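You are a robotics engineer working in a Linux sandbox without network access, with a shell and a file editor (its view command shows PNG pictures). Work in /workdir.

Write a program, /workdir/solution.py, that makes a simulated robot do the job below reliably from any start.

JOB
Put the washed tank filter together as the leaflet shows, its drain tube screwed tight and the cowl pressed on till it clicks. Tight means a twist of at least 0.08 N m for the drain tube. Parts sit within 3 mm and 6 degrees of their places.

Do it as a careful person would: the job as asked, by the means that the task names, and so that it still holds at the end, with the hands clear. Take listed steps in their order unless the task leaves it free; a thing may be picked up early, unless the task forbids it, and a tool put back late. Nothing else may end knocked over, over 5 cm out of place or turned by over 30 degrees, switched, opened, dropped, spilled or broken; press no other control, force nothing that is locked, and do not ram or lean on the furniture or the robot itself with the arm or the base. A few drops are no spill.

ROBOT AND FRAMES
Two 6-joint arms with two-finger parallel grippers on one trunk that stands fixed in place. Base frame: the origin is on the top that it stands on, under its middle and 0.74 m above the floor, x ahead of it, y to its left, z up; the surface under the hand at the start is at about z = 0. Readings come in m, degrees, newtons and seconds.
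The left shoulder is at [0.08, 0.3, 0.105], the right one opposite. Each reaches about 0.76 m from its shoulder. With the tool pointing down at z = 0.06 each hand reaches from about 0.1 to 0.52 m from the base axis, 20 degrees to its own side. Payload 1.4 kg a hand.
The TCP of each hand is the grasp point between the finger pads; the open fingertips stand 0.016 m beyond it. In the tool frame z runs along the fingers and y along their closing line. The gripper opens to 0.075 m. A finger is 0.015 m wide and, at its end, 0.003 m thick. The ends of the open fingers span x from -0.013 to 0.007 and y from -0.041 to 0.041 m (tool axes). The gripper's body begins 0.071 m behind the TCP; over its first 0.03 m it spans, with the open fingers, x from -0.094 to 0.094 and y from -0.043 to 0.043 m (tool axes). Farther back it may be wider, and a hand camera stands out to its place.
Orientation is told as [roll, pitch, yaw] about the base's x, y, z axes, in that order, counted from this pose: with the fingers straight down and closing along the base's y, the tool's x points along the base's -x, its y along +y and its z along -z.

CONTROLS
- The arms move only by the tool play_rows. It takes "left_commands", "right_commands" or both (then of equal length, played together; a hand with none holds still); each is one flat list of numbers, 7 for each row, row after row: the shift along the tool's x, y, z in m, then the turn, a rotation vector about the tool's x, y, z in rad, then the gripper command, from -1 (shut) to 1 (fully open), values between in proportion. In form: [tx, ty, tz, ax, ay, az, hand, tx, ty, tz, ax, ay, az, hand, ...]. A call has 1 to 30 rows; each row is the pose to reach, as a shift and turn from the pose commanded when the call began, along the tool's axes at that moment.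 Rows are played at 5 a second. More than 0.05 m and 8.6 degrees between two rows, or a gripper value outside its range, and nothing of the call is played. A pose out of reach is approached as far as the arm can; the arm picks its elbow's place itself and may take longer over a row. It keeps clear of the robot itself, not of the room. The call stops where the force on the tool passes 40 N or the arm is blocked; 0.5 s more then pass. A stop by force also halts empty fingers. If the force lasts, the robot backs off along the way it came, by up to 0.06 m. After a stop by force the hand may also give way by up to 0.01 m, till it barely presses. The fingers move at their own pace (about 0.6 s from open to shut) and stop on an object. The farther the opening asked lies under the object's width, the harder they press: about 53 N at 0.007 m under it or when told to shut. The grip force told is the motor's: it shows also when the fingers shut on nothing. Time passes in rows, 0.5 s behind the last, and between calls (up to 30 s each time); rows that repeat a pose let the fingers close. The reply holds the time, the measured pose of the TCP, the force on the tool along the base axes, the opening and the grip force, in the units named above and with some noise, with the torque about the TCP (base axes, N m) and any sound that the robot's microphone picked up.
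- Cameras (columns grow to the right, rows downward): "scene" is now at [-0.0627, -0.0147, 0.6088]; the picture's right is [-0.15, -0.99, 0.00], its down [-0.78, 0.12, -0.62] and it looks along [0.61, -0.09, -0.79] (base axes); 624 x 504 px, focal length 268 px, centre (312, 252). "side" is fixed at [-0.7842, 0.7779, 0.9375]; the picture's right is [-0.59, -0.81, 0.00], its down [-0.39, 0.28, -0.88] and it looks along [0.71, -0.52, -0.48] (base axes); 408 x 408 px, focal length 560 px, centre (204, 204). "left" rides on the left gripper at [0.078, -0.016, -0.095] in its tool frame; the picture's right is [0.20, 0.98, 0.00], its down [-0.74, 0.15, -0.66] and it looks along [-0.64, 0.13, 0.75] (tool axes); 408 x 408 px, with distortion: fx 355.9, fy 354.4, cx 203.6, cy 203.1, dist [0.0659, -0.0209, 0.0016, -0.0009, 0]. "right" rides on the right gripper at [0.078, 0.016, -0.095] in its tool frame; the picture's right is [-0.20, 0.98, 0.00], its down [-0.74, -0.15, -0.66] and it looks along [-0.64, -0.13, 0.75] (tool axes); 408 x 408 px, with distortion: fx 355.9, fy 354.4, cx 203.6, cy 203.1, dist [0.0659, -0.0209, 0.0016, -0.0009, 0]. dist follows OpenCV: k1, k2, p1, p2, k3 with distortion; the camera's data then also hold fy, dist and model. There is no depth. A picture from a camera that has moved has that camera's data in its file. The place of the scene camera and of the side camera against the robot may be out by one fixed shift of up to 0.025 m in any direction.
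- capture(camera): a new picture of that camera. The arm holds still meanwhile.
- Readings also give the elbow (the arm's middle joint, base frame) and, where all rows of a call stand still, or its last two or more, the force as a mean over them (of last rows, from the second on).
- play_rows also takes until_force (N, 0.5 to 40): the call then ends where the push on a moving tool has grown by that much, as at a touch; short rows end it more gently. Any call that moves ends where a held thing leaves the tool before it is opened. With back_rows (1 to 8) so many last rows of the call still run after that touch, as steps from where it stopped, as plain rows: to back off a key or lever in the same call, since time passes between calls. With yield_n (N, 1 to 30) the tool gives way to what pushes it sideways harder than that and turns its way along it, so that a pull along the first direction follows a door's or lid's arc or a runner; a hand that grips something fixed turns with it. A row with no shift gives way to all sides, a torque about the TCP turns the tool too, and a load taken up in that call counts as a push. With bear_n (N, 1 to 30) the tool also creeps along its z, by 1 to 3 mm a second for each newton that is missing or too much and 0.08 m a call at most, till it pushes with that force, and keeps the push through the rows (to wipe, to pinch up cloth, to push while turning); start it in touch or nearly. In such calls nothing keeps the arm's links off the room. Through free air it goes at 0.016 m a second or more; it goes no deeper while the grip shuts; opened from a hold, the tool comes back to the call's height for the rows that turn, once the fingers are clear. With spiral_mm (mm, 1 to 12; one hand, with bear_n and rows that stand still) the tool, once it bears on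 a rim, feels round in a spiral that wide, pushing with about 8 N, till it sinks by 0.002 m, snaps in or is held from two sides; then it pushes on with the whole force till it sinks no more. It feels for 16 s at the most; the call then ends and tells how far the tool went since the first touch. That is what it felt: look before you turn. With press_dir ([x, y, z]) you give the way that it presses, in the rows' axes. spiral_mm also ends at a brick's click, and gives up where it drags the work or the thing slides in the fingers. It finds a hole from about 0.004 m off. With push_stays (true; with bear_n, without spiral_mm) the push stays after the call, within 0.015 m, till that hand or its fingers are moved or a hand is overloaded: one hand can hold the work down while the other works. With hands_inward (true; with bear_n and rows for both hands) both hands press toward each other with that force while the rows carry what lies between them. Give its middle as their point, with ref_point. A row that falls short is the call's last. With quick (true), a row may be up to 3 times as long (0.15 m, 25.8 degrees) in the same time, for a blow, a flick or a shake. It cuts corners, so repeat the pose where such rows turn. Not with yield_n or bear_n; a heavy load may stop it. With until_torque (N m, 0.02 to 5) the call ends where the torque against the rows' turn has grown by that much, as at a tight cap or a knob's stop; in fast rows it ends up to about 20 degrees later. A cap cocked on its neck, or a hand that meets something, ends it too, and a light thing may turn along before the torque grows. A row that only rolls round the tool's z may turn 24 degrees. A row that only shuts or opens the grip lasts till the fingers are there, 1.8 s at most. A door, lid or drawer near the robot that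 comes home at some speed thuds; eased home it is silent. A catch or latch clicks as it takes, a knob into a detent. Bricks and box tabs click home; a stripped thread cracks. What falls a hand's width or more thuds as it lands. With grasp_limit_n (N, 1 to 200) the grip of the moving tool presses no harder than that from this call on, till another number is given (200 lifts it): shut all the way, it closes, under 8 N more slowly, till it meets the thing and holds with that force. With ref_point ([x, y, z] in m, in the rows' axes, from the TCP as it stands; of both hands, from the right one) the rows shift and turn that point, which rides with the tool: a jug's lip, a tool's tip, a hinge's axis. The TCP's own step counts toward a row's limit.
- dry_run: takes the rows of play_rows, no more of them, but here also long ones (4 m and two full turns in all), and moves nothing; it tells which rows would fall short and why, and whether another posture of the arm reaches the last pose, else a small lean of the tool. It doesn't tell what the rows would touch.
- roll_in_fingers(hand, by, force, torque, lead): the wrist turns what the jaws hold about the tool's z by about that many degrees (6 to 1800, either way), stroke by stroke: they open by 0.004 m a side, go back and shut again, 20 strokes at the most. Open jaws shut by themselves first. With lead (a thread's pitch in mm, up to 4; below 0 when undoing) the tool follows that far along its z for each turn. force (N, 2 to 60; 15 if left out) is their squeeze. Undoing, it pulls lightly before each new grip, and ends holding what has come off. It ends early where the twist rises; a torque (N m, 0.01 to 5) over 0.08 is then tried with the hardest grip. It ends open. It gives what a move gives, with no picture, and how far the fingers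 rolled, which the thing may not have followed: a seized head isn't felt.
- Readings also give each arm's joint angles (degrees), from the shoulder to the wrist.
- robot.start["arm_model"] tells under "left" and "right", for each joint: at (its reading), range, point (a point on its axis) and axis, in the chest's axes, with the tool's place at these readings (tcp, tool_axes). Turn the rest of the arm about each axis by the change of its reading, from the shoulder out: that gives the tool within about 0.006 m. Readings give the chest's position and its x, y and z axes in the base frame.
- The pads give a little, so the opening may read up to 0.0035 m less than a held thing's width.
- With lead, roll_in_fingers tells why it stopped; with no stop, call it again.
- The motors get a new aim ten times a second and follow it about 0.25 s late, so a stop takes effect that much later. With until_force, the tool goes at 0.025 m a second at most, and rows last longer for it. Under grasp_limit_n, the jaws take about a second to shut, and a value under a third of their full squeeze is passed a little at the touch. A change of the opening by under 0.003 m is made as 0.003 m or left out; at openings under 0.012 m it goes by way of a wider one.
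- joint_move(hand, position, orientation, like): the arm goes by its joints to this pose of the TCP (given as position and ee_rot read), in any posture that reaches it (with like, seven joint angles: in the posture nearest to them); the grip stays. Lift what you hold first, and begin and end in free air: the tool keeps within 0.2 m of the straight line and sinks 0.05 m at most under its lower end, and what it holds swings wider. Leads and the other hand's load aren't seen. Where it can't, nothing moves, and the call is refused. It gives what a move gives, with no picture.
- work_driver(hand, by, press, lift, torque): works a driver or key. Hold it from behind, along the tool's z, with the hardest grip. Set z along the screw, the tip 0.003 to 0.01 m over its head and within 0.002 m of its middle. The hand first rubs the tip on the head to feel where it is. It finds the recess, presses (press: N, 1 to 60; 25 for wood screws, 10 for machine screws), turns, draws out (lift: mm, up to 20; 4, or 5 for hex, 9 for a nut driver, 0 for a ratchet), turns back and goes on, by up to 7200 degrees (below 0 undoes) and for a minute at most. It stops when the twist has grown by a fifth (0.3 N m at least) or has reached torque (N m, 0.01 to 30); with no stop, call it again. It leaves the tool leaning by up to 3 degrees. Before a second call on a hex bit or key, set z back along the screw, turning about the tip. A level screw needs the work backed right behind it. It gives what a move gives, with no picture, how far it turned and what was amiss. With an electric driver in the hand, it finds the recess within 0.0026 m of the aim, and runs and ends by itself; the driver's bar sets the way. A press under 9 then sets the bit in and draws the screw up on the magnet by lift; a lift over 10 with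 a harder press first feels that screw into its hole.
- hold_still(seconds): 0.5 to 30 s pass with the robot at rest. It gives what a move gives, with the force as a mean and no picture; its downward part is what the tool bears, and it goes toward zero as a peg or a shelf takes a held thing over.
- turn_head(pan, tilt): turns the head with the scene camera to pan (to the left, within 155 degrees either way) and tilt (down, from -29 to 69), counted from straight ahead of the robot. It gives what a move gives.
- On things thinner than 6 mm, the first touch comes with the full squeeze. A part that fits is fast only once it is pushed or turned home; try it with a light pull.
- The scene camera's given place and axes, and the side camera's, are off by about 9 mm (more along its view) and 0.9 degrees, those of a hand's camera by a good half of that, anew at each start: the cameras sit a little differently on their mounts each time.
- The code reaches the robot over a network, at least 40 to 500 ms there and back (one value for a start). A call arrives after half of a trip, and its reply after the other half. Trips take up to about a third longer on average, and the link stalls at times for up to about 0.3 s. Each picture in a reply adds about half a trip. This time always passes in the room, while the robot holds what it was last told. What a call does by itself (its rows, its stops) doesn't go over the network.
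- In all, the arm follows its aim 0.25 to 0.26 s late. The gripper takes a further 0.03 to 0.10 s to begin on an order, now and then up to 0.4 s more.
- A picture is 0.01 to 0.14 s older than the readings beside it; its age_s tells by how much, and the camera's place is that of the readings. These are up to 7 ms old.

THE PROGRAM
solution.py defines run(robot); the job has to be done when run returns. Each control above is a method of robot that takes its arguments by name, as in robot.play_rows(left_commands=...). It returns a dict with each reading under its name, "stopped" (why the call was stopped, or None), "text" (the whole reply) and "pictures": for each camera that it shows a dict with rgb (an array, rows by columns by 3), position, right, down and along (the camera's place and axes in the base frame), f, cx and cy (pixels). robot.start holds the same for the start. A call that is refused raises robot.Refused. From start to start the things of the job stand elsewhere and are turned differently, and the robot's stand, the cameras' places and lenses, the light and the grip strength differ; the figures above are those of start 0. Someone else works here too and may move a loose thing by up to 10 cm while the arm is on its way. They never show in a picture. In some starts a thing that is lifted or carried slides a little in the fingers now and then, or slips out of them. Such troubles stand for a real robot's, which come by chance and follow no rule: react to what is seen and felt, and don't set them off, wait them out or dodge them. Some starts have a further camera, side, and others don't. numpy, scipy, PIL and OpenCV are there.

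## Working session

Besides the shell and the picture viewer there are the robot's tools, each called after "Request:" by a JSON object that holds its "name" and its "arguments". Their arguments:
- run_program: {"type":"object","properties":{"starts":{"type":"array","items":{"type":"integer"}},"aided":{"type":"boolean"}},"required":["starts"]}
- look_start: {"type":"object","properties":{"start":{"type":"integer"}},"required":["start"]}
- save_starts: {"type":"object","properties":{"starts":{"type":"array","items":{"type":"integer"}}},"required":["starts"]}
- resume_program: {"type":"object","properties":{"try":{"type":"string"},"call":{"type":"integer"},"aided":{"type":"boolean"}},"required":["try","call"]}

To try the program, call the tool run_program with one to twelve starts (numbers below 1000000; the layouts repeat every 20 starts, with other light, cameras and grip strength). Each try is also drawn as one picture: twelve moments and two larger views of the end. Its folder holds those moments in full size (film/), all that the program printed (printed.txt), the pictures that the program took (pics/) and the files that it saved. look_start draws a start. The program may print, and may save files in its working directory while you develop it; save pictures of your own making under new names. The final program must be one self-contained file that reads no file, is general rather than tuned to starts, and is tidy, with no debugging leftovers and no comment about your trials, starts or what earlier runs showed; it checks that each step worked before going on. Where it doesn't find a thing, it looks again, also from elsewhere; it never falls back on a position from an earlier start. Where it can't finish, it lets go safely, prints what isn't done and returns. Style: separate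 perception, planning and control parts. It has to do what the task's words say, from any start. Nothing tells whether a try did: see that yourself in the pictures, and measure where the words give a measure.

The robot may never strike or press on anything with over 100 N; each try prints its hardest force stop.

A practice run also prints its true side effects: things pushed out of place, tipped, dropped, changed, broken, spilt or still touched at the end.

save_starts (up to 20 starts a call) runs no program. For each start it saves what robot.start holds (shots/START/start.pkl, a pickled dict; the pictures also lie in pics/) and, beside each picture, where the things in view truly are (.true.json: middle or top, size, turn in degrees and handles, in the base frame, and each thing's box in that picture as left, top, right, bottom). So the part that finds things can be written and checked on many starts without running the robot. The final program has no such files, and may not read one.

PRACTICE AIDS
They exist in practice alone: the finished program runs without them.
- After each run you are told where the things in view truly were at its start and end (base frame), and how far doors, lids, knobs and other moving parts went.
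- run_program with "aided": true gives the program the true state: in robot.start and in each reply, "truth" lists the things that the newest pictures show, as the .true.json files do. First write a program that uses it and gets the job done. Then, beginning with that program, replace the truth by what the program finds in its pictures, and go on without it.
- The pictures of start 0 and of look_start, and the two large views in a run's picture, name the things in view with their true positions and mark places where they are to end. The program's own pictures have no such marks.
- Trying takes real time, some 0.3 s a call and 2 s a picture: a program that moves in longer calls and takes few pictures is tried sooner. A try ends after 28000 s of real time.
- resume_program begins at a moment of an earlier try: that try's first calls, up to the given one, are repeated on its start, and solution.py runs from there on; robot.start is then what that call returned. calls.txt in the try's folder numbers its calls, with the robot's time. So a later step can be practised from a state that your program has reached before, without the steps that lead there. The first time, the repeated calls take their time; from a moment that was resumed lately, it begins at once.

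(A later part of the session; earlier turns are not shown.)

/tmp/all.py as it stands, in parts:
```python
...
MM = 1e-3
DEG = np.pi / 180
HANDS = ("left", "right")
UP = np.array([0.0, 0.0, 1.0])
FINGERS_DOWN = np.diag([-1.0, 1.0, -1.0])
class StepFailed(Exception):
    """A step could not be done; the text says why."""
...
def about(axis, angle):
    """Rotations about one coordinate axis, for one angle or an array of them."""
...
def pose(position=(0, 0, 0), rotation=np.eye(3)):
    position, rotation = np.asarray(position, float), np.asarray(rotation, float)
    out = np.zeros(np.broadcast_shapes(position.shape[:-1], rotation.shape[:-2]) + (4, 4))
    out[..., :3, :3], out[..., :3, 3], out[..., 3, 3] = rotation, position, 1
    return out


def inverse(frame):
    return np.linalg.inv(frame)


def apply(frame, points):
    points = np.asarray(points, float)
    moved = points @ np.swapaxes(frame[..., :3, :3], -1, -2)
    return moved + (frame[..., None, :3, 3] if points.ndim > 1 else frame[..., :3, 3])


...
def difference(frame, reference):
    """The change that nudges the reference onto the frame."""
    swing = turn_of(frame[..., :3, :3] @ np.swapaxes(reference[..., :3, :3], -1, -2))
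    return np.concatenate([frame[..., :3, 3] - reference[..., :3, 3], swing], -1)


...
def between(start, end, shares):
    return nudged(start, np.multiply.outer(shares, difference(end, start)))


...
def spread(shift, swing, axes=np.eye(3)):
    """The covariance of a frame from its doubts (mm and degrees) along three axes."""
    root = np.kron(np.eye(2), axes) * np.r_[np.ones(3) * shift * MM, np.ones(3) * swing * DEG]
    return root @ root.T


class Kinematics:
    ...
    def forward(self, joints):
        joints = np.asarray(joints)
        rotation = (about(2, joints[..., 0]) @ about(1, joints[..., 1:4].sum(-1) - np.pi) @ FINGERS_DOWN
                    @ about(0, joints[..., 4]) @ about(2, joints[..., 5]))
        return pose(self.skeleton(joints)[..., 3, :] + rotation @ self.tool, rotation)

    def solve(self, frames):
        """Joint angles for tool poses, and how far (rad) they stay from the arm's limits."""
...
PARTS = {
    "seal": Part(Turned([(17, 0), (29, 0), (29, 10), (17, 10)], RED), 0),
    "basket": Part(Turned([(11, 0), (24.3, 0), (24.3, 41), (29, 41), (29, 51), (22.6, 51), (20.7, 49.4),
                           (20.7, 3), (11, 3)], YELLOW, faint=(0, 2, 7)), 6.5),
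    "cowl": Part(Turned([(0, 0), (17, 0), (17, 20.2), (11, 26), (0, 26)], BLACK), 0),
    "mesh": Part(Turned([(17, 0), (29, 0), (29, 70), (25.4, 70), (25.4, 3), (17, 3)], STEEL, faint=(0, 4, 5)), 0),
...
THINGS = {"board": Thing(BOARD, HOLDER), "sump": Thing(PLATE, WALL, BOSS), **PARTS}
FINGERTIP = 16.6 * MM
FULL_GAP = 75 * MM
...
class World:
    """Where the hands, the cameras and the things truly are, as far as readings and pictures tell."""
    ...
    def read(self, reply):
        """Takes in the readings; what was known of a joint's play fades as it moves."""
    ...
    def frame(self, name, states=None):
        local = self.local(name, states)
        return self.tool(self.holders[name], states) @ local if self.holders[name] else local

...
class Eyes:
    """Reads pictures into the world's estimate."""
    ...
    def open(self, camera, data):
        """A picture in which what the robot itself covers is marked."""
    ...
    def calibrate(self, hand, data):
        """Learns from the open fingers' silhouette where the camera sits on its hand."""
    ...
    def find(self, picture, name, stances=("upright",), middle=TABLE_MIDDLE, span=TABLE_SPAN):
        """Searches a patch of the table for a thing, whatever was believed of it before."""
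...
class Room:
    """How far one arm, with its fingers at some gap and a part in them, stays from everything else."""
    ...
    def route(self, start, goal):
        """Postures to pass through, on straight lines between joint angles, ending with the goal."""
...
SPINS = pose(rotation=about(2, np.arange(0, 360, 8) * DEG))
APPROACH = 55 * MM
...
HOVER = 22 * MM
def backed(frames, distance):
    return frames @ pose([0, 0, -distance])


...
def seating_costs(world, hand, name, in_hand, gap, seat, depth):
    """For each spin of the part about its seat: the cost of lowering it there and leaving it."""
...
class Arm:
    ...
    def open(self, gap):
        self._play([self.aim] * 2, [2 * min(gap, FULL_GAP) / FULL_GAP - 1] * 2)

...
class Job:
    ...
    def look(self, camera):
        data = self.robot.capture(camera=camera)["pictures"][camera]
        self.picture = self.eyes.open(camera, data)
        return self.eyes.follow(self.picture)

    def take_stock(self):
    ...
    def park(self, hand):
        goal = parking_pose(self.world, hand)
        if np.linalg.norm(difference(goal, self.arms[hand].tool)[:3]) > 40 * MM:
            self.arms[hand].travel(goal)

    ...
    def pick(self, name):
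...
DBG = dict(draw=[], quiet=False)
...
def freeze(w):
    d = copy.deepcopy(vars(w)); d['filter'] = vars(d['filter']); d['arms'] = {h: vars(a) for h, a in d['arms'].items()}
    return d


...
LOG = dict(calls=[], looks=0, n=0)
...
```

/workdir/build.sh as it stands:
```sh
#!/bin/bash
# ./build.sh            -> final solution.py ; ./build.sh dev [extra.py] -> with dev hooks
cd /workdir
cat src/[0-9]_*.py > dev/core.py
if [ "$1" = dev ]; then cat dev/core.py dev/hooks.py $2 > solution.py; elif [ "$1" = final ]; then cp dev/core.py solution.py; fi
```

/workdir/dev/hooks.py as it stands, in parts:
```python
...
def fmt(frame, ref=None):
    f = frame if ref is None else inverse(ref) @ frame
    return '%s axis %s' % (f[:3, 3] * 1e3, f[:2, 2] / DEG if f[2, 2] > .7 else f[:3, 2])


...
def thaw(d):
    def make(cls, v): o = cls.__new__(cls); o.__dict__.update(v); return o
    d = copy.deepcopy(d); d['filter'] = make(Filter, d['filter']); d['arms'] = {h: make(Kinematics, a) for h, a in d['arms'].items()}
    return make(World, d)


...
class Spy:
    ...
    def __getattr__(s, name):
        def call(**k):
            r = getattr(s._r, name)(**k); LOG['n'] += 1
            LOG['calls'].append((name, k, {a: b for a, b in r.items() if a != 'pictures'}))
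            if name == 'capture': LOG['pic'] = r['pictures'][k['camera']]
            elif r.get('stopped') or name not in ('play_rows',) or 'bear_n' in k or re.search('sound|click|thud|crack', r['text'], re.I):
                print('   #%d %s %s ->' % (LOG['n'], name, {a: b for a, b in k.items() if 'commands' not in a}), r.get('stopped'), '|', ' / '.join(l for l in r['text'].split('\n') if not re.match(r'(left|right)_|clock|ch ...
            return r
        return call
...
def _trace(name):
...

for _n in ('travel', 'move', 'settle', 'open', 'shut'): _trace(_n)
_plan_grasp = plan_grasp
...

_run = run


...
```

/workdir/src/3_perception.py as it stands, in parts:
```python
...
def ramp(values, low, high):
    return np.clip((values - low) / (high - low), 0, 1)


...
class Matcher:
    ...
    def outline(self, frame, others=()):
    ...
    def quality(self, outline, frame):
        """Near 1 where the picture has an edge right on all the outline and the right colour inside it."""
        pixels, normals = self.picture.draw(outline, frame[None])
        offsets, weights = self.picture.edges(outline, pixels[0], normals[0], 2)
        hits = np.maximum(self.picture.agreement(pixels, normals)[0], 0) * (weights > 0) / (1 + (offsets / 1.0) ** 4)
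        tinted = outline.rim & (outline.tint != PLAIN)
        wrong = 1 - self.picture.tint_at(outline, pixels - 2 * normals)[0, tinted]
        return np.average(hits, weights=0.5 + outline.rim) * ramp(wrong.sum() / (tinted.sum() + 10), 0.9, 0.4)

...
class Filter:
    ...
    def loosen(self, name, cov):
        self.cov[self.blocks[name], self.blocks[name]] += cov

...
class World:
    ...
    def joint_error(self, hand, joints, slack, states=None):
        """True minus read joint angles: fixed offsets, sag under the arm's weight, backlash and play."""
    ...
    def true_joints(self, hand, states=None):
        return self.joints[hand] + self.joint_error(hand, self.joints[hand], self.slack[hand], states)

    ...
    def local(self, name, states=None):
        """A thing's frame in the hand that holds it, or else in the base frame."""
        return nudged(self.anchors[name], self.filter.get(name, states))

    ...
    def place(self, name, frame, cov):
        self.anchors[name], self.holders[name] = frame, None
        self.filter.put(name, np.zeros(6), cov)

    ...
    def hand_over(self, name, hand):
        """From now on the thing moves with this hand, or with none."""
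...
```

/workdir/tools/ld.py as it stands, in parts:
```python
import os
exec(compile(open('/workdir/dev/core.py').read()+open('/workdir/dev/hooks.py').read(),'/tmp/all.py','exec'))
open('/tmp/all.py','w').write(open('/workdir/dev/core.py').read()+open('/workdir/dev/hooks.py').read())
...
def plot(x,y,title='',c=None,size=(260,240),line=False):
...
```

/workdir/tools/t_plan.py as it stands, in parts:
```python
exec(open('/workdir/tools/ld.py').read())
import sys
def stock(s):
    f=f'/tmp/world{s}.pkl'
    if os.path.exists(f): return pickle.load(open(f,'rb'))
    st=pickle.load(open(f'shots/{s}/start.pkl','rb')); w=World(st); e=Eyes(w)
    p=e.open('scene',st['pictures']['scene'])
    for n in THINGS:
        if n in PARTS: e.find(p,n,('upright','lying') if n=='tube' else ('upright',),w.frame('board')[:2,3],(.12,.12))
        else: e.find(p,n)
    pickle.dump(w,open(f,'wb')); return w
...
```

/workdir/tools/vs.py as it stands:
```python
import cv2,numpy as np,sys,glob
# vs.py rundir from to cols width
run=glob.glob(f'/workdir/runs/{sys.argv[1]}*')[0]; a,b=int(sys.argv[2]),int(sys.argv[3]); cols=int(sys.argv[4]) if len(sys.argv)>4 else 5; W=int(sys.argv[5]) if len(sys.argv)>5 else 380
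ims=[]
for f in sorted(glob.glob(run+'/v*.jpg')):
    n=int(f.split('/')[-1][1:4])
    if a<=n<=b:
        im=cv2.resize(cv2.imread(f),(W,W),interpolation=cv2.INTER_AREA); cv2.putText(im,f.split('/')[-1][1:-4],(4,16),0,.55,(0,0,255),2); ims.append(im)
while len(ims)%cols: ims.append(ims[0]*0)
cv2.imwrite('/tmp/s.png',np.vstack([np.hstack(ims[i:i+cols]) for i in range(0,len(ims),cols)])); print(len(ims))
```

View /tmp/s.png

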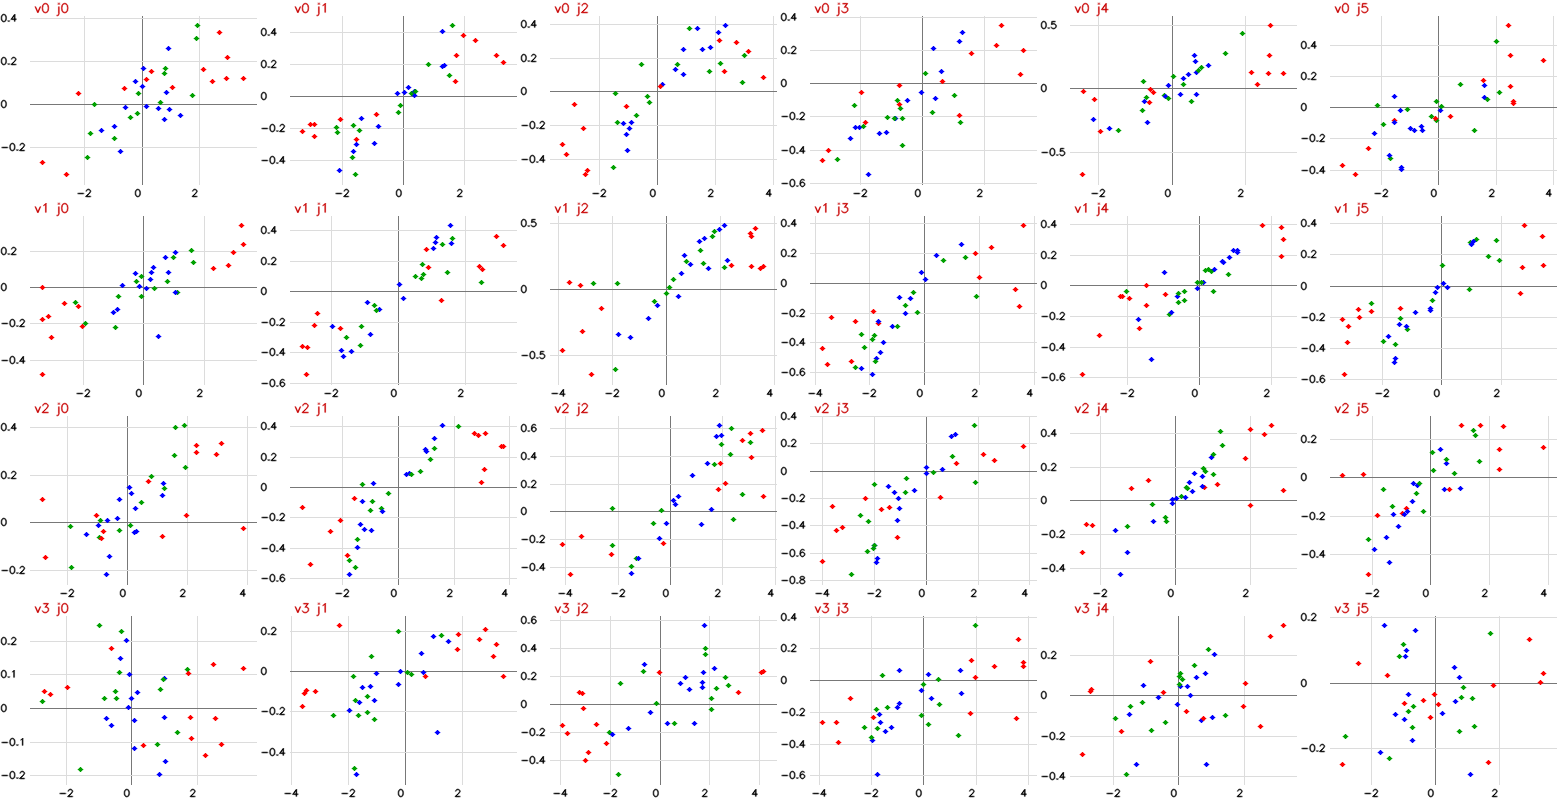

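```bash
cd /workdir && cat tools/t_plan.py
cat > tools/mkworlds.py <<'E'
exec(open('/workdir/tools/ld.py').read())
import sys
for s in range(20):
    st=pickle.load(open(f'/workdir/shots/{s}/start.pkl','rb'))
    w=World(st); e=Eyes(w)
    for h in HANDS: e.calibrate(h,st['pictures'][h])
    p=e.open('scene',st['pictures']['scene']); ok=[]
    for n in THINGS:
        DBG['draw']=[]
        r=e.find(p,n,('upright','lying') if n=='tube' else ('upright',),w.frame('board')[:2,3],(.12,.12)) if n in PARTS else e.find(p,n)
        ok.append('%s %s'%(n,'%.2f'%DBG['draw'][-1][2].quality if DBG['draw'] else None))
    pickle.dump(freeze(w),open(f'/workdir/dev/world{s}.pkl','wb'))
    line=''
    for h in HANDS:
        K=w.arms[h]; S=w.frame('sump')[:3,3]; a=np.arctan2(*(S-K.base)[1::-1]); sp=np.arange(-130,131,10)
        for z in (.04,.135,.15):
            q,m=K.solve(pose(S*[1,1,0]+[0,0,z],about(2,a+sp*DEG)@FINGERS_DOWN)); g=sp[m>4*DEG]
            line+=' %s z%.3f %s m%.0f'%(h[0],z,(g.min(),g.max()) if len(g) else None,m[13]/DEG)
    print(s,S[:2]*1e3,line.replace('np.int64',''),'|',' '.join(ok),flush=True)
print(K.limits/DEG,K.base)
E
time python3 tools/mkworlds.py
```

```text
exec(open('/workdir/tools/ld.py').read())
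import sys
def stock(s):
    f=f'/tmp/world{s}.pkl'
    if os.path.exists(f): return pickle.load(open(f,'rb'))
    st=pickle.load(open(f'shots/{s}/start.pkl','rb')); w=World(st); e=Eyes(w)
    p=e.open('scene',st['pictures']['scene'])
    for n in THINGS:
        if n in PARTS: e.find(p,n,('upright','lying') if n=='tube' else ('upright',),w.frame('board')[:2,3],(.12,.12))
        else: e.find(p,n)
    pickle.dump(w,open(f,'wb')); return w
for s in map(int,sys.argv[1:]):
    w=stock(s); print('==',s,'sump',w.frame('sump')[:2,3],'board',w.frame('board')[:2,3])
    for h in HANDS: w.joints[h]=w.arms[h].solve(parking_pose(w,h))[0]
    j=Job.__new__(Job); j.world=w
    for n in ('seal','mesh','basket','tube','cowl'):
        seat,d=j.seat(n)
        try: plan_grasp(w,n,seat,d)
        except StepFailed as e: print('FAIL',e)
        w.place(n,seat,spread(1,1))
print(w.arms['left'].solve(parking_pose(w,'left'))[0]/DEG, w.arms['left'].limits/DEG)
0 [342.39 144.07]  l z0.040 ((-120), (120)) m27 l z0.135 ((-120), (120)) m6 l z0.150 ((-120), (120)) m3 r z0.040 None m-57 r z0.135 None m-57 r z0.150 None m-57 | board 0.75 sump 0.62 seal 0.95 basket 0.84 cowl 0.87 mesh 0.60 tube 0.60
1 [154.63 179.53]  l z0.040 ((-120), (120)) m31 l z0.135 ((-90), (90)) m8 l z0.150 ((-40), (40)) m5 r z0.040 ((-110), (110)) m-57 r z0.135 None m-57 r z0.150 None m-57 | board 0.78 sump 0.63 seal 0.96 basket 0.82 cowl 0.82 mesh 0.58 tube 0.73
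2 [288.87 122.38]  l z0.040 ((-120), (120)) m30 l z0.135 ((-120), (120)) m9 l z0.150 ((-120), (120)) m5 r z0.040 ((-110), (110)) m-57 r z0.135 None m-57 r z0.150 None m-57 | board 0.75 sump 0.68 seal 0.96 basket 0.85 cowl 0.88 mesh 0.56 tube 0.66
3 [306.56 146.48]  l z0.040 ((-120), (120)) m30 l z0.135 ((-120), (120)) m9 l z0.150 ((-120), (120)) m5 r z0.040 None m-57 r z0.135 None m-57 r z0.150 None m-57 | board 0.73 sump 0.61 seal 0.94 basket 0.78 cowl 0.84 mesh 0.45 tube 0.54
4 [335.22 126.69]  l z0.040 ((-120), (120)) m27 l z0.135 ((-120), (120)) m6 l z0.150 ((-120), (120)) m2 r z0.040 None m-57 r z0.135 None m-57 r z0.150 None m-57 | board 0.75 sump 0.62 seal 0.93 basket 0.81 cowl 0.84 mesh 0.47 tube 0.55
5 [299.55 134.19]  l z0.040 ((-120), (120)) m30 l z0.135 ((-120), (120)) m9 l z0.150 ((-120), (120)) m5 r z0.040 ((-110), (110)) m-57 r z0.135 None m-57 r z0.150 None m-57 | board 0.74 sump 0.62 seal 0.94 basket 0.85 cowl 0.86 mesh 0.48 tube 0.63
6 [341.81 134.64]  l z0.040 ((-120), (120)) m27 l z0.135 ((-120), (120)) m6 l z0.150 ((-120), (120)) m2 r z0.040 None m-57 r z0.135 None m-57 r z0.150 None m-57 | board 0.74 sump 0.67 seal 0.92 basket 0.84 cowl 0.87 mesh 0.54 tube 0.62
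7 [352.48 140.08]  l z0.040 ((-120), (120)) m26 l z0.135 ((-120), (120)) m5 l z0.150 ((-120), (120)) m1 r z0.040 None m-57 r z0.135 None m-57 r z0.150 None m-57 | board 0.80 sump 0.65 seal 0.94 basket 0.83 cowl 0.85 mesh 0.54 tube 0.74
8 [347.74  99.1 ]  l z0.040 ((-120), (120)) m24 l z0.135 ((-120), (120)) m3 l z0.150 ((-120), (120)) m-1 r z0.040 ((-110), (110)) m-57 r z0.135 None m-57 r z0.150 None m-57 | board 0.72 sump 0.60 seal 0.92 basket 0.80 cowl 0.79 mesh 0.48 tube 0.59
9 [321.55 144.48]  l z0.040 ((-120), (120)) m29 l z0.135 ((-120), (120)) m8 l z0.150 ((-120), (120)) m4 r z0.040 None m-57 r z0.135 None m-57 r z0.150 None m-57 | board 0.75 sump 0.63 seal 0.93 basket 0.85 cowl 0.81 mesh 0.61 tube 0.59
10 [264.72 115.41]  l z0.040 ((-120), (120)) m31 l z0.135 ((-120), (120)) m9 l z0.150 ((-120), (120)) m6 r z0.040 ((-110), (110)) m-57 r z0.135 None m-57 r z0.150 None m-57 | board 0.66 sump 0.65 seal 0.95 basket 0.83 cowl 0.86 mesh 0.54 tube 0.61
11 [296.97 148.58]  l z0.040 ((-120), (120)) m30 l z0.135 ((-120), (120)) m9 l z0.150 ((-120), (120)) m6 r z0.040 None m-57 r z0.135 None m-57 r z0.150 None m-57 | board 0.75 sump 0.62 seal 0.94 basket 0.82 cowl 0.86 mesh 0.47 tube 0.57
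12 [306.08 139.35]  l z0.040 ((-120), (120)) m30 l z0.135 ((-120), (120)) m8 l z0.150 ((-120), (120)) m5 r z0.040 ((-110), (110)) m-57 r z0.135 None m-57 r z0.150 None m-57 | board 0.76 sump 0.68 seal 0.91 basket 0.82 cowl 0.79 mesh 0.45 tube 0.67
13 [336.47 122.26]  l z0.040 ((-120), (120)) m27 l z0.135 ((-120), (120)) m6 l z0.150 ((-120), (120)) m2 r z0.040 ((-110), (110)) m-57 r z0.135 None m-57 r z0.150 None m-57 | board 0.75 sump 0.65 seal 0.90 basket 0.83 cowl 0.85 mesh 0.52 tube 0.72
14 [259.25 236.91]  l z0.040 ((-120), (120)) m32 l z0.135 ((-120), (120)) m10 l z0.150 ((-120), (120)) m7 r z0.040 None m-57 r z0.135 None m-57 r z0.150 None m-57 | board 0.73 sump 0.67 seal 0.95 basket 0.85 cowl 0.88 mesh 0.55 tube 0.69
15 [323.52 123.82]  l z0.040 ((-120), (120)) m28 l z0.135 ((-120), (120)) m7 l z0.150 ((-120), (120)) m3 r z0.040 ((-110), (110)) m-57 r z0.135 None m-57 r z0.150 None m-57 | board 0.71 sump 0.71 seal 0.96 basket 0.84 cowl 0.88 mesh 0.61 tube 0.65
16 [323.21 154.53]  l z0.040 ((-120), (120)) m29 l z0.135 ((-120), (120)) m8 l z0.150 ((-120), (120)) m4 r z0.040 None m-57 r z0.135 None m-57 r z0.150 None m-57 | board 0.77 sump 0.60 seal 0.91 basket 0.85 cowl 0.72 mesh 0.42 tube 0.55
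17 [342.13 129.11]  l z0.040 ((-120), (120)) m27 l z0.135 ((-120), (120)) m6 l z0.150 ((-120), (120)) m2 r z0.040 None m-57 r z0.135 None m-57 r z0.150 None m-57 | board 0.76 sump 0.64 seal 0.95 basket 0.84 cowl 0.85 mesh 0.54 tube 0.63
18 [314.41 129.43]  l z0.040 ((-120), (120)) m29 l z0.135 ((-120), (120)) m8 l z0.150 ((-120), (120)) m4 r z0.040 ((-110), (110)) m-57 r z0.135 None m-57 r z0.150 None m-57 | board 0.79 sump 0.71 seal 0.96 basket 0.87 cowl 0.86 mesh 0.62 tube 0.74
19 [334.36 142.87]  l z0.040 ((-120), (120)) m28 l z0.135 ((-120), (120)) m7 l z0.150 ((-120), (120)) m3 r z0.040 None m-57 r z0.135 None m-57 r z0.150 None m-57 | board 0.78 sump 0.69 seal 0.94 basket 0.83 cowl 0.70 mesh 0.48 tube 0.67
[[-148.  173.]
 [ -88.  118.]
 [   2.  175.]
 [ -88.   88.]
 [ -88.   88.]
 [-118.  118.]] [ 0.06 -0.3   0.1 ]
real	1m15.638s
user	1m28.851s
sys	0m3.126s
```

```bash
cd /workdir && python3 - <<'E'
import re
s=open('src/3_perception.py').read()
s=s.replace("ramp(wrong.sum() / (tinted.sum() + 10), 0.9, 0.4)","ramp(wrong.sum() / (outline.rim.sum() + 10), 0.9, 0.4)")
open('src/3_perception.py','w').write(s)
E
cat > src/5_control.py <<'E'


# ======================================================================================
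# Control
# ======================================================================================

class Arm:
    """Moves one soft arm so that its tool truly gets where it should."""

    ROW_SHIFT, ROW_TURN = 28 * MM, 7 * DEG
    FRICTION, SCATTER = 0.25 * DEG, 0.14 * DEG

    def __init__(self, robot, world, hand):
        self.robot, self.world, self.hand = robot, world, hand
        self.kinematics = world.arms[hand]
        self.grip, self.reply = 1.0, robot.start
        self._lose_aim()

    @property
    def tool(self):
        return self.world.tool(self.hand)

    @property
    def gap(self):
        return self.world.gaps[self.hand]

    def _take(self, reply):
        self.reply = reply
        self.world.read(reply)
        return reply

    def _lose_aim(self):
        """The aim is the reading at which the arm would rest without friction or contact."""
        self.aim, self.aim_doubt = self.world.joints[self.hand].copy(), (2 * self.FRICTION) ** 2

    def _learn_aim(self, moved):
        self.aim_doubt += (0.04 * DEG) ** 2 + (0.005 * moved) ** 2
        gain = self.aim_doubt / (self.aim_doubt + self.SCATTER ** 2)
        self.aim = self.aim + gain * np.clip(self.world.joints[self.hand] - self.aim, -3 * self.FRICTION, 3 * self.FRICTION)
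        self.aim_doubt *= 1 - gain

    def _play(self, aims, grips=None, **options):
        """Plays aims as rows. True if the call ran to its end."""
        grips = [self.grip] * len(aims) if grips is None else grips
        steps = inverse(self.kinematics.forward(self.aim)) @ self.kinematics.forward(np.array(aims))
        rows = np.c_[difference(steps, np.eye(4)), grips]
        reply = self._take(self.robot.play_rows(**{self.hand + "_commands": rows.ravel().tolist()}, **options))
        self.aim, self.grip = np.array(aims[-1]), grips[-1]
        if reply["stopped"] or "bear_n" in options:
            self._lose_aim()
        return not reply["stopped"]

    def _aims(self, postures):
        """The readings at which the arm truly has these postures."""
        world, hand = self.world, self.hand
        turning = np.diff([world.true_joints(hand)[0], *(posture[0] for posture in postures)])
        slack, aims = world.slack[hand], []
        for posture, change in zip(postures, turning):
            slack = np.clip(slack + change / (0.02 * DEG), -1, 1)
            reading = posture - world.joint_error(hand, posture, slack)
            aims.append(posture - world.joint_error(hand, reading, slack))
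        return np.array(aims)

    def _follow(self, postures, free=True, **options):
        """Passes through true postures. Each joint is led by its friction, and twice that just before the end."""
        start, aims = self.world.joints[self.hand], self._aims(postures)
        leads = np.clip(np.diff([start, *aims], axis=0) * len(aims) / (0.08 * DEG), -1, 1) * self.FRICTION
        rows = [*(aims + leads)[:-1], aims[-1] + 2 * leads[-1], aims[-1]]
        arrived = all(self._play(rows[i:i + 30], **options) for i in range(0, len(rows), 30))
        if arrived and free:
            self._learn_aim(np.linalg.norm(aims[-1] - start))
        return arrived

    def _posture(self, goal):
        joints, margin = self.kinematics.solve(goal)
        if np.min(margin) < -3 * DEG:
            raise StepFailed("a pose is out of the arm's reach")
        return joints

    def travel(self, goal):
        """Goes to a pose by a clear way."""
        world, held = self.world, self.world.held(self.hand)
        room = Room(world, self.hand, self.gap, held and (held, world.local(held)))
        for posture in room.route(world.true_joints(self.hand), self._posture(goal)):
            start = world.true_joints(self.hand)
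            frames = self.kinematics.forward(np.linspace(start, posture, 21))
            pace = np.abs(np.linalg.norm(difference(frames[1:], frames[:-1]).reshape(-1, 2, 3), axis=-1))
            count = int(20 * (pace / [self.ROW_SHIFT, self.ROW_TURN]).max()) + 2
            shares = np.r_[np.arange(count - 1) + 0.6, count - 1] / (count - 1)
            if not self._follow(start + np.outer(shares, posture - start)):
                return False
        return True

    def move(self, goal, step=8 * MM, **options):
        """Goes straight to a pose. False if something stopped the tool."""
        change = difference(goal, self.tool)
        count = int(max(np.linalg.norm(change[:3]) / step, np.linalg.norm(change[3:]) / (4 * DEG))) + 1
        return self._follow(self._posture(between(self.tool, goal, np.arange(1, count + 1) / count)), **options)

    def settle(self, goal, point=(0, 0, FINGERTIP), across=0.45 * MM, along=1.2 * MM):
        """Nudges the tool against its joints' friction until a point that rides with it is in place."""
        for _ in range(10):
            miss = apply(goal, point) - apply(self.tool, point)
            swing = np.linalg.norm(difference(goal, self.tool)[3:])
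            if np.hypot(*miss[:2]) < across and abs(miss[2]) < along and swing < 1.2 * DEG:
                return True
            self.move(goal)
        return False

    def press(self, force, rows=5, **options):
        """Bears straight down. True if something clicked."""
        self._play([self.aim] * rows, bear_n=force, press_dir=(-self.tool[2, :3]).tolist(), **options)
        return "click" in self.reply["text"]

    def swing(self, axis, angle, sink=0.0, **options):
        """Turns the tool about the z axis of a frame, clockwise from above, sinking meanwhile."""
        shares = np.linspace(0, 1, int(abs(angle) / (7 * DEG)) + 2)[1:]
        turns = axis @ pose(np.outer(-shares * sink, UP), about(2, -shares * angle)) @ inverse(axis)
        return self._follow(self._posture(turns @ self.tool), **options)

    def open(self, gap):
        self._play([self.aim] * 2, [2 * min(gap, FULL_GAP) / FULL_GAP - 1] * 2)

    def shut(self, force):
        self._play([self.aim] * 3, [-1.0] * 3, grasp_limit_n=force)
E
python3 - <<'E'
s=open('/workdir/dev/hooks.py').read()
s=s.replace("for _n in ('travel', 'move', 'settle', 'open', 'shut'): _trace(_n)","for _n in ('travel', 'move', 'settle', 'open', 'shut', 'press', 'swing'): _trace(_n)")
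s=s.replace("""' / '.join(l for l in r['text'].split('\\n') if not re.match(r'(left|right)_|clock|chest|head', l))[:600])""",
"""' / '.join(l for l in r['text'].split('\\n') if not re.match(r'(left|right)_(pos|ee|ft|wrist|finger|grip|joint|elbow)|(left|right) joints|clock|chest|head|stopped', l))[:600])""")
s=s.replace("_run = run\n",'''def checkpoint(job, tag=''):
    arms = {h: {k: v for k, v in vars(a).items() if k not in ('robot', 'world', 'kinematics', 'reply')} for h, a in job.arms.items()}
    rest = {k: v for k, v in vars(job).items() if isinstance(v, (set, list, tuple, int, float, str, bool))}
    pickle.dump((freeze(job.world), arms, rest), open('ck%03d.pkl' % LOG['n'], 'wb')); print('CHECKPOINT', LOG['n'], tag)


def resume(robot, run, n):
    import glob
    w, arms, rest = pickle.load(open(glob.glob('/workdir/runs/%s*/ck%03d.pkl' % (run, n))[0], 'rb'))
    job = Job.__new__(Job); job.robot = Spy(robot); job.world = thaw(w); job.eyes = Eyes(job.world); vars(job).update(rest); LOG['n'] = n; LOG['job'] = job
    LOG['calls'] = [None] * n
    job.world.read(robot.start); job.arms = {h: Arm(job.robot, job.world, h) for h in HANDS}
    for h in HANDS: vars(job.arms[h]).update(arms[h])
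    return job


_run = run
''')
open('/workdir/dev/hooks.py','w').write(s)
E
cat > dev/x2.py <<'E'

def tipz(job, arm): return apply(inverse(job.world.frame('sump')) @ arm.tool, [0, 0, FINGERTIP]) * 1e3

def put(self, name, arm, grasp, force):
    world = self.world
    seat, depth = self.seat(name)
    spin = SPINS[seating_costs(world, arm.hand, name, world.local(name), grasp.opening, seat, depth).argmin()]
    def goal(height):
        return self.seat(name)[0] @ pose([0, 0, height]) @ spin @ inverse(world.local(name))
    arm.travel(goal(depth + HOVER))
    self.look(arm.hand)
    arm.move(goal(depth + 4 * MM), step=5 * MM)
    self.look(arm.hand)
    arm.settle(goal(depth + 2.5 * MM), world.local(name)[:3, 3])
    self.look(arm.hand)
    arm.settle(goal(depth + 2.5 * MM), world.local(name)[:3, 3])
    checkpoint(self, name + ' hovering')
    arm.move(goal(max(depth - 10 * MM, 0)), step=3 * MM, free=False)
    self.look(arm.hand)
    if depth > 12 * MM:
        arm.move(goal(0), step=5 * MM, free=False)
        self.look(arm.hand)
    for f in force:
        arm.press(f); print('   part', fmt(world.frame(name), world.frame('sump')))
    world.filter.loosen(name, spread([1, 0.3, 1], [0.5, 2, 0.5]))
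    self.look(arm.hand)
    world.hand_over(name, None)
    arm.open(grasp.opening)
    world.filter.loosen(name, spread([1, 1, 4], [2, 2, 0]))
    self.look(arm.hand)
    arm.move(backed(arm.tool, APPROACH))
    self.look(arm.hand)
    checkpoint(self, name + ' put')

def _run(robot):
    job = Job(robot); w = job.world
    job.take_stock()
    put(job, 'seal', *job.pick('seal'), [])
    arm = job.arms['left']; arm.open(.040)
    S = w.frame('sump'); a = np.arctan2(*(S[:3, 3] - arm.kinematics.base)[1::-1])
    def over(z): return pose(w.frame('sump')[:3, 3] + [0, 0, z + FINGERTIP], about(2, a) @ FINGERS_DOWN) @ pose([.001, 0, 0])
    arm.move(over(.045)); job.look('left'); arm.settle(over(.039)); print('tip', tipz(job, arm))
    for f in (4, 8, 12, 16, 20):
        arm.press(f); print('tip', tipz(job, arm))
    job.look('left'); print('tip', tipz(job, arm))
    arm.move(over(.07)); w.place('seal', w.frame('sump') @ pose([0, 0, .011]), spread([1.5, 1.5, 3], [2, 2, 0.1])); job.look('left')
    checkpoint(job, 'seal pressed')
    put(job, 'mesh', *job.pick('mesh'), [5, 10, 15])
    put(job, 'basket', *job.pick('basket'), [5, 10])
    job.park('left')
E
./build.sh dev dev/x2.py
```

```text
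(no output)
```

Request:
{"name": "run_program", "arguments": {"starts": [5]}}

```text
start 5: the program ran to its end; ended at 194 s after 142 calls; force stops 0; side effects: none; picture: runs/012_start5/film.png
truly, at the start (base frame, m): sump seal middle [0.273, -0.03, 0.013], turned 90.0 degrees; mesh filter middle [0.375, -0.132, 0.043], turned 90.0 degrees; crumb basket middle [0.273, -0.132, 0.034], turned 90.0 degrees; drain tube middle [0.383, -0.018, 0.077], turned 90.0 degrees; tube cowl middle [0.325, -0.075, 0.021], turned 90.0 degrees; filter sump middle [0.325, 0.13, 0.014], turned -90.0 degrees; blue filter board middle [0.325, -0.08, 0.014], turned -90.0 degrees; leaflet middle [0.573, 0.089, 0.133], turned -83.0 degrees; amber water glass middle [0.348, -0.584, 0.041], turned 90.0 degrees; wash jet middle [0.326, 0.6, 0.023], turned 90.0 degrees; wash jet middle [0.264, 0.6, 0.023], turned 90.0 degrees; blue jet board middle [0.295, 0.63, 0.01], turned -90.0 degrees; wash jet middle [0.202, 0.6, 0.023], turned 90.0 degrees; wash jet middle [0.326, 0.66, 0.023], turned 90.0 degrees; green water glass middle [0.152, -0.584, 0.044], turned 90.0 degrees; drive jet middle [0.264, 0.66, 0.023], turned 90.0 degrees
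truly, at the end (base frame, m): 
 n41 s0
       basket on sump [-0.37 -1.52 70.47] axis [-0.26 -0.33] in hand [16.42 -0.16 56.95] axis [-0.36  0.   -0.93]
       mesh on sump [ 0.67 -0.83 10.74] axis [ 0.07 -0.45] 
  #132 left move(1) -> True at [310.99 129.66 101.55] miss [ 0.29  0.3   2.54 -0.24  0.01  0.14] F [-1.3, -0.3, -2.1] gap 57.2 16.6
  #133 look left corr [ 0.25  0.03 -0.04]: basket q0.77 n238 s0 | sump q0.57 n164 s1 | board q0.79 n70 s1 | mesh q0.55 n96 s2 | tube q0.83 n28 s0
       basket on sump [ 1.3  -1.03 42.24] axis [ 0.01 -0.11] in hand [16.33 -0.18 57.  ] axis [-0.36  0.   -0.93]
       mesh on sump [ 0.61 -0.81 10.83] axis [ 0.14 -0.43] 
   #134 play_rows {'bear_n': 5, 'press_dir': [0.3589580755148219, -0.003018787661848009, 0.9333488024011968]} -> None | left_mean force: [1.07, -1.01, 6.95] / right_mean force: [-0.05, 0.11, 0.07]
  #134 left press(1) -> False at [311.04 129.11 101.08]  F [1.8, -1.5, 7.3] gap 56.9 16.1
   part [ 1.19 -1.67 41.82] axis [-0.08 -0.06]
   #135 play_rows {'bear_n': 10, 'press_dir': [0.3605508529234508, -0.0030846745953886337, 0.932734456980556]} -> None | left_mean force: [0.87, -0.89, 10.62] / right_mean force: [-0.06, 0.05, -0.06]
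  #135 left press(1) -> False at [311.04 129.31 100.55]  F [-0.4, -0.2, 9.9] gap 56.9 16.7
   part [ 1.57 -1.82 41.33] axis [-0.45  0.27]
  #136 look left corr [0.59 0.21 0.44]: basket q0.76 n238 s0 | sump q0.50 n163 s4 | board q0.76 n72 s1 | mesh q0.51 n98 s2 | tube q0.85 n28 s0
       basket on sump [ 1.93 -1.42 41.76] axis [-0.15  0.09] in hand [16.6  -0.17 56.92] axis [-0.37  0.   -0.93]
       mesh on sump [ 0.43 -0.77 10.95] axis [ 0.23 -0.42] 
  #137 left open(1) -> None at [310.69 130.53  88.11]  F [-0.8, 0.1, 0.3] gap 74.9 0.1
  #138 look left corr [-0.17  0.2  -0.48]: basket q0.72 n286 s0 | sump q0.55 n239 s1 | board q0.81 n43 s0 | mesh q0.52 n103 s2
       basket on sump [ 1.9  -1.25 41.92] axis [-0.23  0.04] 
       mesh on sump [ 0.32 -0.78 11.04] axis [ 0.28 -0.39] 
  #139 left move(1) -> True at [295.35 139.69 125.25] miss [  1.42  -1.19 -13.83   0.49   0.42  -0.03] F [-0.3, 0.3, 1.3] gap 74.9 0.1
  #140 look left corr [-0.12  0.23  0.08]: basket q0.80 n241 s1 | sump q0.59 n172 s0 | board q0.88 n59 s2 | mesh q0.52 n86 s0
       basket on sump [ 1.86 -1.24 42.  ] axis [-0.15  0.03] 
       mesh on sump [ 0.27 -0.76 11.08] axis [ 0.3  -0.38] 
CHECKPOINT 140 basket put
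  #142 left travel(2) -> True at [255.84 340.85 182.6 ] miss [ 0.21 -0.53 -7.4  -0.11  0.21 -0.1 ] F [-3.1, 0.3, -4.1] gap 74.9 0.1
```

```bash
cd /workdir && sed -n '/#20 /,/#129 /p' runs/012_start5/printed.txt | grep -v ' look ' | sed 's/press_dir.*\] *} *//; s/ \/ right_mean.*//; s/  */ /g' | cut -c1-175
```

```text
 #20 left move(1) -> True at [307.55 130.29 55.07] miss [-0.49 0.85 -0.03 0.13 0.02 0. ] F [1.1, -0.6, -0.3] gap 0.0 0.7
 seal on sump [-0.4 -0.81 31.77] axis [0.01 0.06] in hand [-2.34 0.74 24.24] axis [-0.23 0.01 -0.97]
 #24 left settle(3) -> True at [307.13 129.67 53.86] miss [ 0.24 -0.02 0.16 -0.05 0.01 0.11] F [0.7, 0.2, -0.1] gap 0.0 0.2
 seal on sump [ 0.32 0.1 30.4 ] axis [-0.02 0.08] in hand [-2.33 0.74 24.23] axis [-0.23 0.01 -0.97]
 #25 left settle(0) -> True at [307.37 129.75 53.65] miss [ 0.3 0.11 -0.11 -0.08 -0.02 0.21] F [0.7, 0.2, -0.1] gap 0.0 0.2
CHECKPOINT 25 seal hovering
 #26 left move(1) -> True at [306.73 129.26 46.86] miss [-0.34 -0.37 -0.41 0.01 -0.04 -0.1 ] F [0.3, 0.5, -0.6] gap 0.0 0.2
 seal on sump [ 0.4 -0.01 23.97] axis [-0.07 0.01] in hand [-2.33 0.74 24.26] axis [-0.23 0.01 -0.97]
 seal on sump [ 0.45 0.04 23.99] axis [-0.04 0.02] in hand [-2.33 0.74 24.27] axis [-0.23 0.01 -0.97]
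 #29 left open(1) -> None at [308.37 129.78 47.48] F [0.3, 0.6, 0.1] gap 74.9 0.0
 seal on sump [ 0.45 0.03 23.99] axis [-0.04 0.02] 
 #31 left move(1) -> True at [297.19 136. 100.47] miss [-0.73 0.23 -0.42 -0.06 0.02 0.05] F [1.2, 0.4, 0.6] gap 74.9 0.0
 seal on sump [ 0.46 0.03 23.99] axis [-0.04 0.04] 
CHECKPOINT 32 seal put
 #33 left open(1) -> None at [297.38 135.72 100.81] F [-1.9, 1.0, -1.4] gap 38.9 0.0
 #34 left move(1) -> True at [314.51 126.9 62.5 ] miss [ 0.44 0.34 0.67 0.02 -0.32 -0.02] F [-0.1, 1.0, 0.6] gap 38.9 0.1
 seal on sump [ 0.46 0.03 24.02] axis [-0.02 0.04] 
 #37 left settle(2) -> True at [313.41 126.58 55.73] miss [-0.12 -0.26 -0.09 0.01 0.16 0.01] F [-0.1, 0.8, -0.5] gap 38.9 0.1
tip [-0.98 0.24 38.91]
 #38 play_rows {'bear_n': 4, '-> None | left_mean force: [0.31, -0.42, 2.6]
 #38 left press(1) -> False at [314.96 125.88 44.21] F [-0.4, -0.7, 2.5] gap 38.9 0.1
tip [ 0.63 -0.47 27.4 ]
 #39 play_rows {'bear_n': 8, '-> None | left_mean force: [-0.11, 0.13, 3.85]
 #39 left press(1) -> False at [314.75 125.8 29.71] F [-0.4, -0.4, 3.4] gap 38.9 0.1
tip [ 0.41 -0.52 12.89]
 #40 play_rows {'bear_n': 12, '-> None | left_mean force: [1.23, -0.59, 9.78]
 #40 left press(1) -> False at [314.95 125.91 28.7 ] F [1.5, -1.2, 10.4] gap 38.5 0.0
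tip [ 0.6 -0.4 11.89]
 #41 play_rows {'bear_n': 16, '-> None | left_mean force: [1.25, -0.67, 14.8]
 #41 left press(1) -> False at [314.82 126.17 27.4 ] F [1.7, -1.3, 15.0] gap 38.5 0.1
tip [ 0.55 -0.24 10.59]
 #42 play_rows {'bear_n': 20, '-> None | left_mean force: [0.78, 0.06, 19.28]
 #42 left press(1) -> False at [314.91 126.16 27.2 ] F [1.2, -0.2, 19.5] gap 38.5 0.0
tip [ 0.64 -0.24 10.39]
 seal on sump [ 0.44 0.03 24.04] axis [-0.04 0.04] 
tip [ 1.13 -0.63 11.74]
 #44 left move(1) -> True at [315.39 126.29 54.22] miss [ 2.25 -0.9 -32.57 0.35 0.16 0.12] F [3.7, -1.9, -0.2] gap 38.9 0.0
 seal on sump [ 0.04 -0.02 11. ] axis [-0. -0.01] 
CHECKPOINT 45 seal pressed
GRASP mesh left tilt 22 h 32 q [-55.31 50.95 47.61 59.35 0.21 0.66] 0.7s
 #46 left open(1) -> None at [315.49 125.96 53.93] F [1.4, -1.2, 1.2] gap 74.9 0.1
 #48 left travel(2) -> True at [ 349.55 -118.73 92.15] miss [ 1.98 -3.14 -13.81 -1.08 -0.63 -0.17] F [-3.3, 4.0, 1.3] gap 74.9 0.0
 #50 left move(1) -> True at [ 355.18 -129.37 38.18] miss [ -1.07 -1.4 -29.68 0.5 0.52 -0.17] F [-6.5, 10.3, -1.9] gap 74.9 0.1
 #52 left move(1) -> True at [ 358.57 -131.72 28.01] miss [ 0.29 0.42 -27.19 0.61 0.5 0.09] F [5.2, -9.6, 1.2] gap 74.9 0.0
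 #62 left settle(10) -> False at [ 356.62 -131.95 42.3 ] miss [ -1.66 0.18 -12.9 0.36 0.21 -0.27] F [-6.1, 9.5, -1.6] gap 74.9 0.1
 #64 left shut(1) -> None at [ 358.8 -131.45 43.34] F [-5.4, 7.6, 0.6] gap 57.2 16.1
 mesh on sump [ 50.98 -264.56 6.66] axis [-0.13 -0.01] in hand [ 7.12 0.16 35.98] axis [-0.38 0. -0.93]
 #66 left move(1) -> True at [ 358.12 -130.02 66.33] miss [ -0.16 1.93 -12.04 0.47 0.44 0.16] F [-5.8, 8.5, -3.3] gap 57.2 16.1
 mesh on sump [ 49.71 -262.73 30.4 ] axis [-0.11 0.08] in hand [ 7.31 0.14 35.15] axis [-0.37 0. -0.93]
 #69 left travel(2) -> True at [307.26 132.44 80.52] miss [-1.71 1.75 -5.07 0.07 0.21 0.13] F [2.8, -3.1, -0.1] gap 57.2 16.2
 mesh on sump [-3.75 -1.2 43.87] axis [0.42 0.2 ] in hand [ 7.35 0.15 35.08] axis [-0.36 0. -0.93]
 #71 left move(1) -> True at [306.36 131.91 64.1 ] miss [-2.3 0.71 -3.45 0.22 0.41 -0.21] F [5.1, -2.5, 1.2] gap 57.2 16.2
 mesh on sump [-2.78 1.92 28.01] axis [ 0.48 -0.33] in hand [ 7.36 0.13 35.06] axis [-0.36 0. -0.93]
 #77 left settle(5) -> True at [308.8 131.11 66.45] miss [ 0.13 -0.06 0.42 0.02 -0.05 -0.15] F [-3.5, 3.3, -1.7] gap 57.2 16.4
 mesh on sump [ 0.63 -0.69 31.44] axis [-0.17 0.12] in hand [ 7.37 0.13 35.04] axis [-0.36 0. -0.93]
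 #82 left settle(4) -> True at [308.93 131.37 66.42] miss [ 0.19 0.31 0.39 -0.07 0.03 -0.01] F [3.6, -1.5, 0.7] gap 57.2 15.8
CHECKPOINT 82 mesh hovering
 #83 left move(1) -> True at [308.32 130.5 54.45] miss [-0.42 -0.54 -1.08 0.36 0.14 0.12] F [-0.3, 1.2, -2.3] gap 57.2 16.3
 mesh on sump [-1.65 -0.12 17.3 ] axis [ 0.34 -0.52] in hand [ 7.38 0.13 35.03] axis [-0.36 0. -0.93]
 #85 play_rows {'bear_n': 5, '-> None | left_mean force: [-0.01, -0.59, 3.61]
 #85 left press(1) -> False at [308.16 130.14 46.06] F [-5.5, 2.5, 3.8] gap 57.2 16.0
 part [-0.4 -1.07 10.54] axis [-0.09 -0.03]
 #86 play_rows {'bear_n': 10, '-> None | left_mean force: [-2.44, 0.94, 9.86]
 #86 left press(1) -> False at [308.23 130. 45.12] F [-7.9, 4.6, 6.7] gap 57.2 16.1
 part [-0.04 -1.46 9.67] axis [-0.58 0.37]
 #87 play_rows {'bear_n': 15, '-> None | left_mean force: [-5.2, 3.31, 15.01]
 #87 left press(1) -> False at [308.43 130.19 44.63] F [-5.0, 2.9, 14.9] gap 57.2 16.7
 part [ 0.17 -1.25 9.18] axis [-0.58 0.36]
 mesh on sump [ 1.77 -1.71 9.66] axis [ 0.16 -0.35] in hand [ 7.44 0.23 35.78] axis [-0.38 -0. -0.92]
 #89 left open(1) -> None at [313.07 131.6 45.8 ] F [-3.9, 3.7, 14.5] gap 74.9 0.1
 mesh on sump [ 2.27 -1.61 9.97] axis [ 0.01 -0.23] 
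 #91 left move(1) -> True at [298.22 141.69 76.21] miss [ 2.39 -1.77 -20.48 0.11 0.14 0.07] F [-0.8, 1.0, 1.9] gap 74.9 0.1
 mesh on sump [ 2.15 -1.57 10.02] axis [ 0.06 -0.25] 
CHECKPOINT 92 mesh put
GRASP basket left tilt 22 h 44 q [-65.31 34.96 72.27 50.72 -0.32 -1.28] 0.3s
 #93 left open(1) -> None at [298.38 141.61 75.64] F [-0.1, -0.5, -0.5] gap 74.9 0.0
 #96 left travel(3) -> True at [ 249.83 -112.5 112.86] miss [ 1.41 -1.53 -5.02 -0.45 -0.48 -0.01] F [0.8, -1.9, 0.1] gap 74.9 0.1
 #98 left move(1) -> True at [ 256.66 -126.99 75.09] miss [ 1.38 -1.61 -4.8 -0.39 -0.01 0.08] F [-1.7, 2.8, -0.7] gap 74.9 0.1
 #100 left move(1) -> True at [ 258.12 -134.26 65.94] miss [ 0.61 -4.14 -0.98 -0.57 -0.46 -0.1 ] F [4.3, -8.2, 1.9] gap 74.9 0.0
 #105 left settle(5) -> True at [ 257.55 -130.63 66.21] miss [ 0.05 -0.51 -0.71 0.04 -0.14 0.01] F [-3.0, 6.9, -0.8] gap 74.9 0.1
 #107 left shut(1) -> None at [ 259.62 -129.1 66.41] F [-3.6, 6.2, 0.2] gap 57.2 15.9
 basket on sump [ -50.76 -264.63 7.21] axis [0.05 0.58] in hand [15.54 -0.31 57.06] axis [-0.37 0.01 -0.93]
 #109 left move(1) -> True at [ 257.78 -129.62 100.69] miss [-0.17 0.19 -0.91 0.12 0.07 0. ] F [4.1, -7.9, 2.7] gap 57.2 16.0
 basket on sump [ -50.53 -264.25 40.5 ] axis [0.05 0.35] in hand [15.46 -0.23 57.2 ] axis [-0.37 0. -0.93]
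 #112 left travel(2) -> True at [311.4 129.49 160.89] miss [ 0.6 0.33 -0.23 0.03 0.09 0.16] F [-2.3, 0.3, -2.1] gap 56.9 15.7
 basket on sump [ 1.67 -4.31 103.08] axis [0.1 0.24] in hand [15.67 -0.23 57.16] axis [-0.37 0.01 -0.93]
 mesh on sump [ 0.7 -1.39 10.28] axis [-0.05 -0.43] 
 #114 left move(1) -> True at [308.58 129.27 144.64] miss [-0.4 0.07 1.2 -0.26 -0.12 -0.06] F [-0.8, 1.5, -1.1] gap 56.9 16.0
 basket on sump [ 0.7 -1.31 86.07] axis [-0.25 -0.13] in hand [15.77 -0.25 57.15] axis [-0.37 0.01 -0.93]
 mesh on sump [ 0.67 -0.98 10.52] axis [ 0.05 -0.45] 
 #118 left settle(3) -> True at [309.57 129.44 142.13] miss [ 0.03 -0. -0.07 0.06 -0.04 -0.05] F [0.1, -0.6, -0.2] gap 56.9 16.5
 basket on sump [ 1.15 -0.89 83.08] axis [-0.03 -0.5 ] in hand [15.82 -0.26 57.16] axis [-0.37 0.01 -0.93]
 mesh on sump [ 0.65 -0.87 10.63] axis [ 0.08 -0.45] 
 #129 left settle(10) -> False at [309.96 129.81 142.48] miss [ 0.17 0.37 0.14 0.08 -0.09 0.08] F [0.5, 0.5, -0.1] gap 56.9 16.3
```

```bash
cd /workdir && ls runs/012_start5 | grep '^v' | tr '\n' ' '; python3 tools/vs.py 012 28 98 5 310
```

```text
v004_left.jpg v006_left.jpg v009_left.jpg v011_left.jpg v013_left.jpg v015_left.jpg v017_left.jpg v019_left.jpg v021_left.jpg v025_left.jpg v027_left.jpg v028_left.jpg v030_left.jpg v032_left.jpg v035_left.jpg v043_left.jpg v045_left.jpg v049_left.jpg v051_left.jpg v063_left.jpg v065_left.jpg v067_left.jpg v070_left.jpg v072_left.jpg v078_left.jpg v084_left.jpg v088_left.jpg v090_left.jpg v092_left.jpg v097_left.jpg v099_left.jpg v106_left.jpg v108_left.jpg v110_left.jpg v113_left.jpg v115_left.jpg v119_left.jpg v131_left.jpg v133_left.jpg v136_left.jpg v138_left.jpg v140_left.jpg 20
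```

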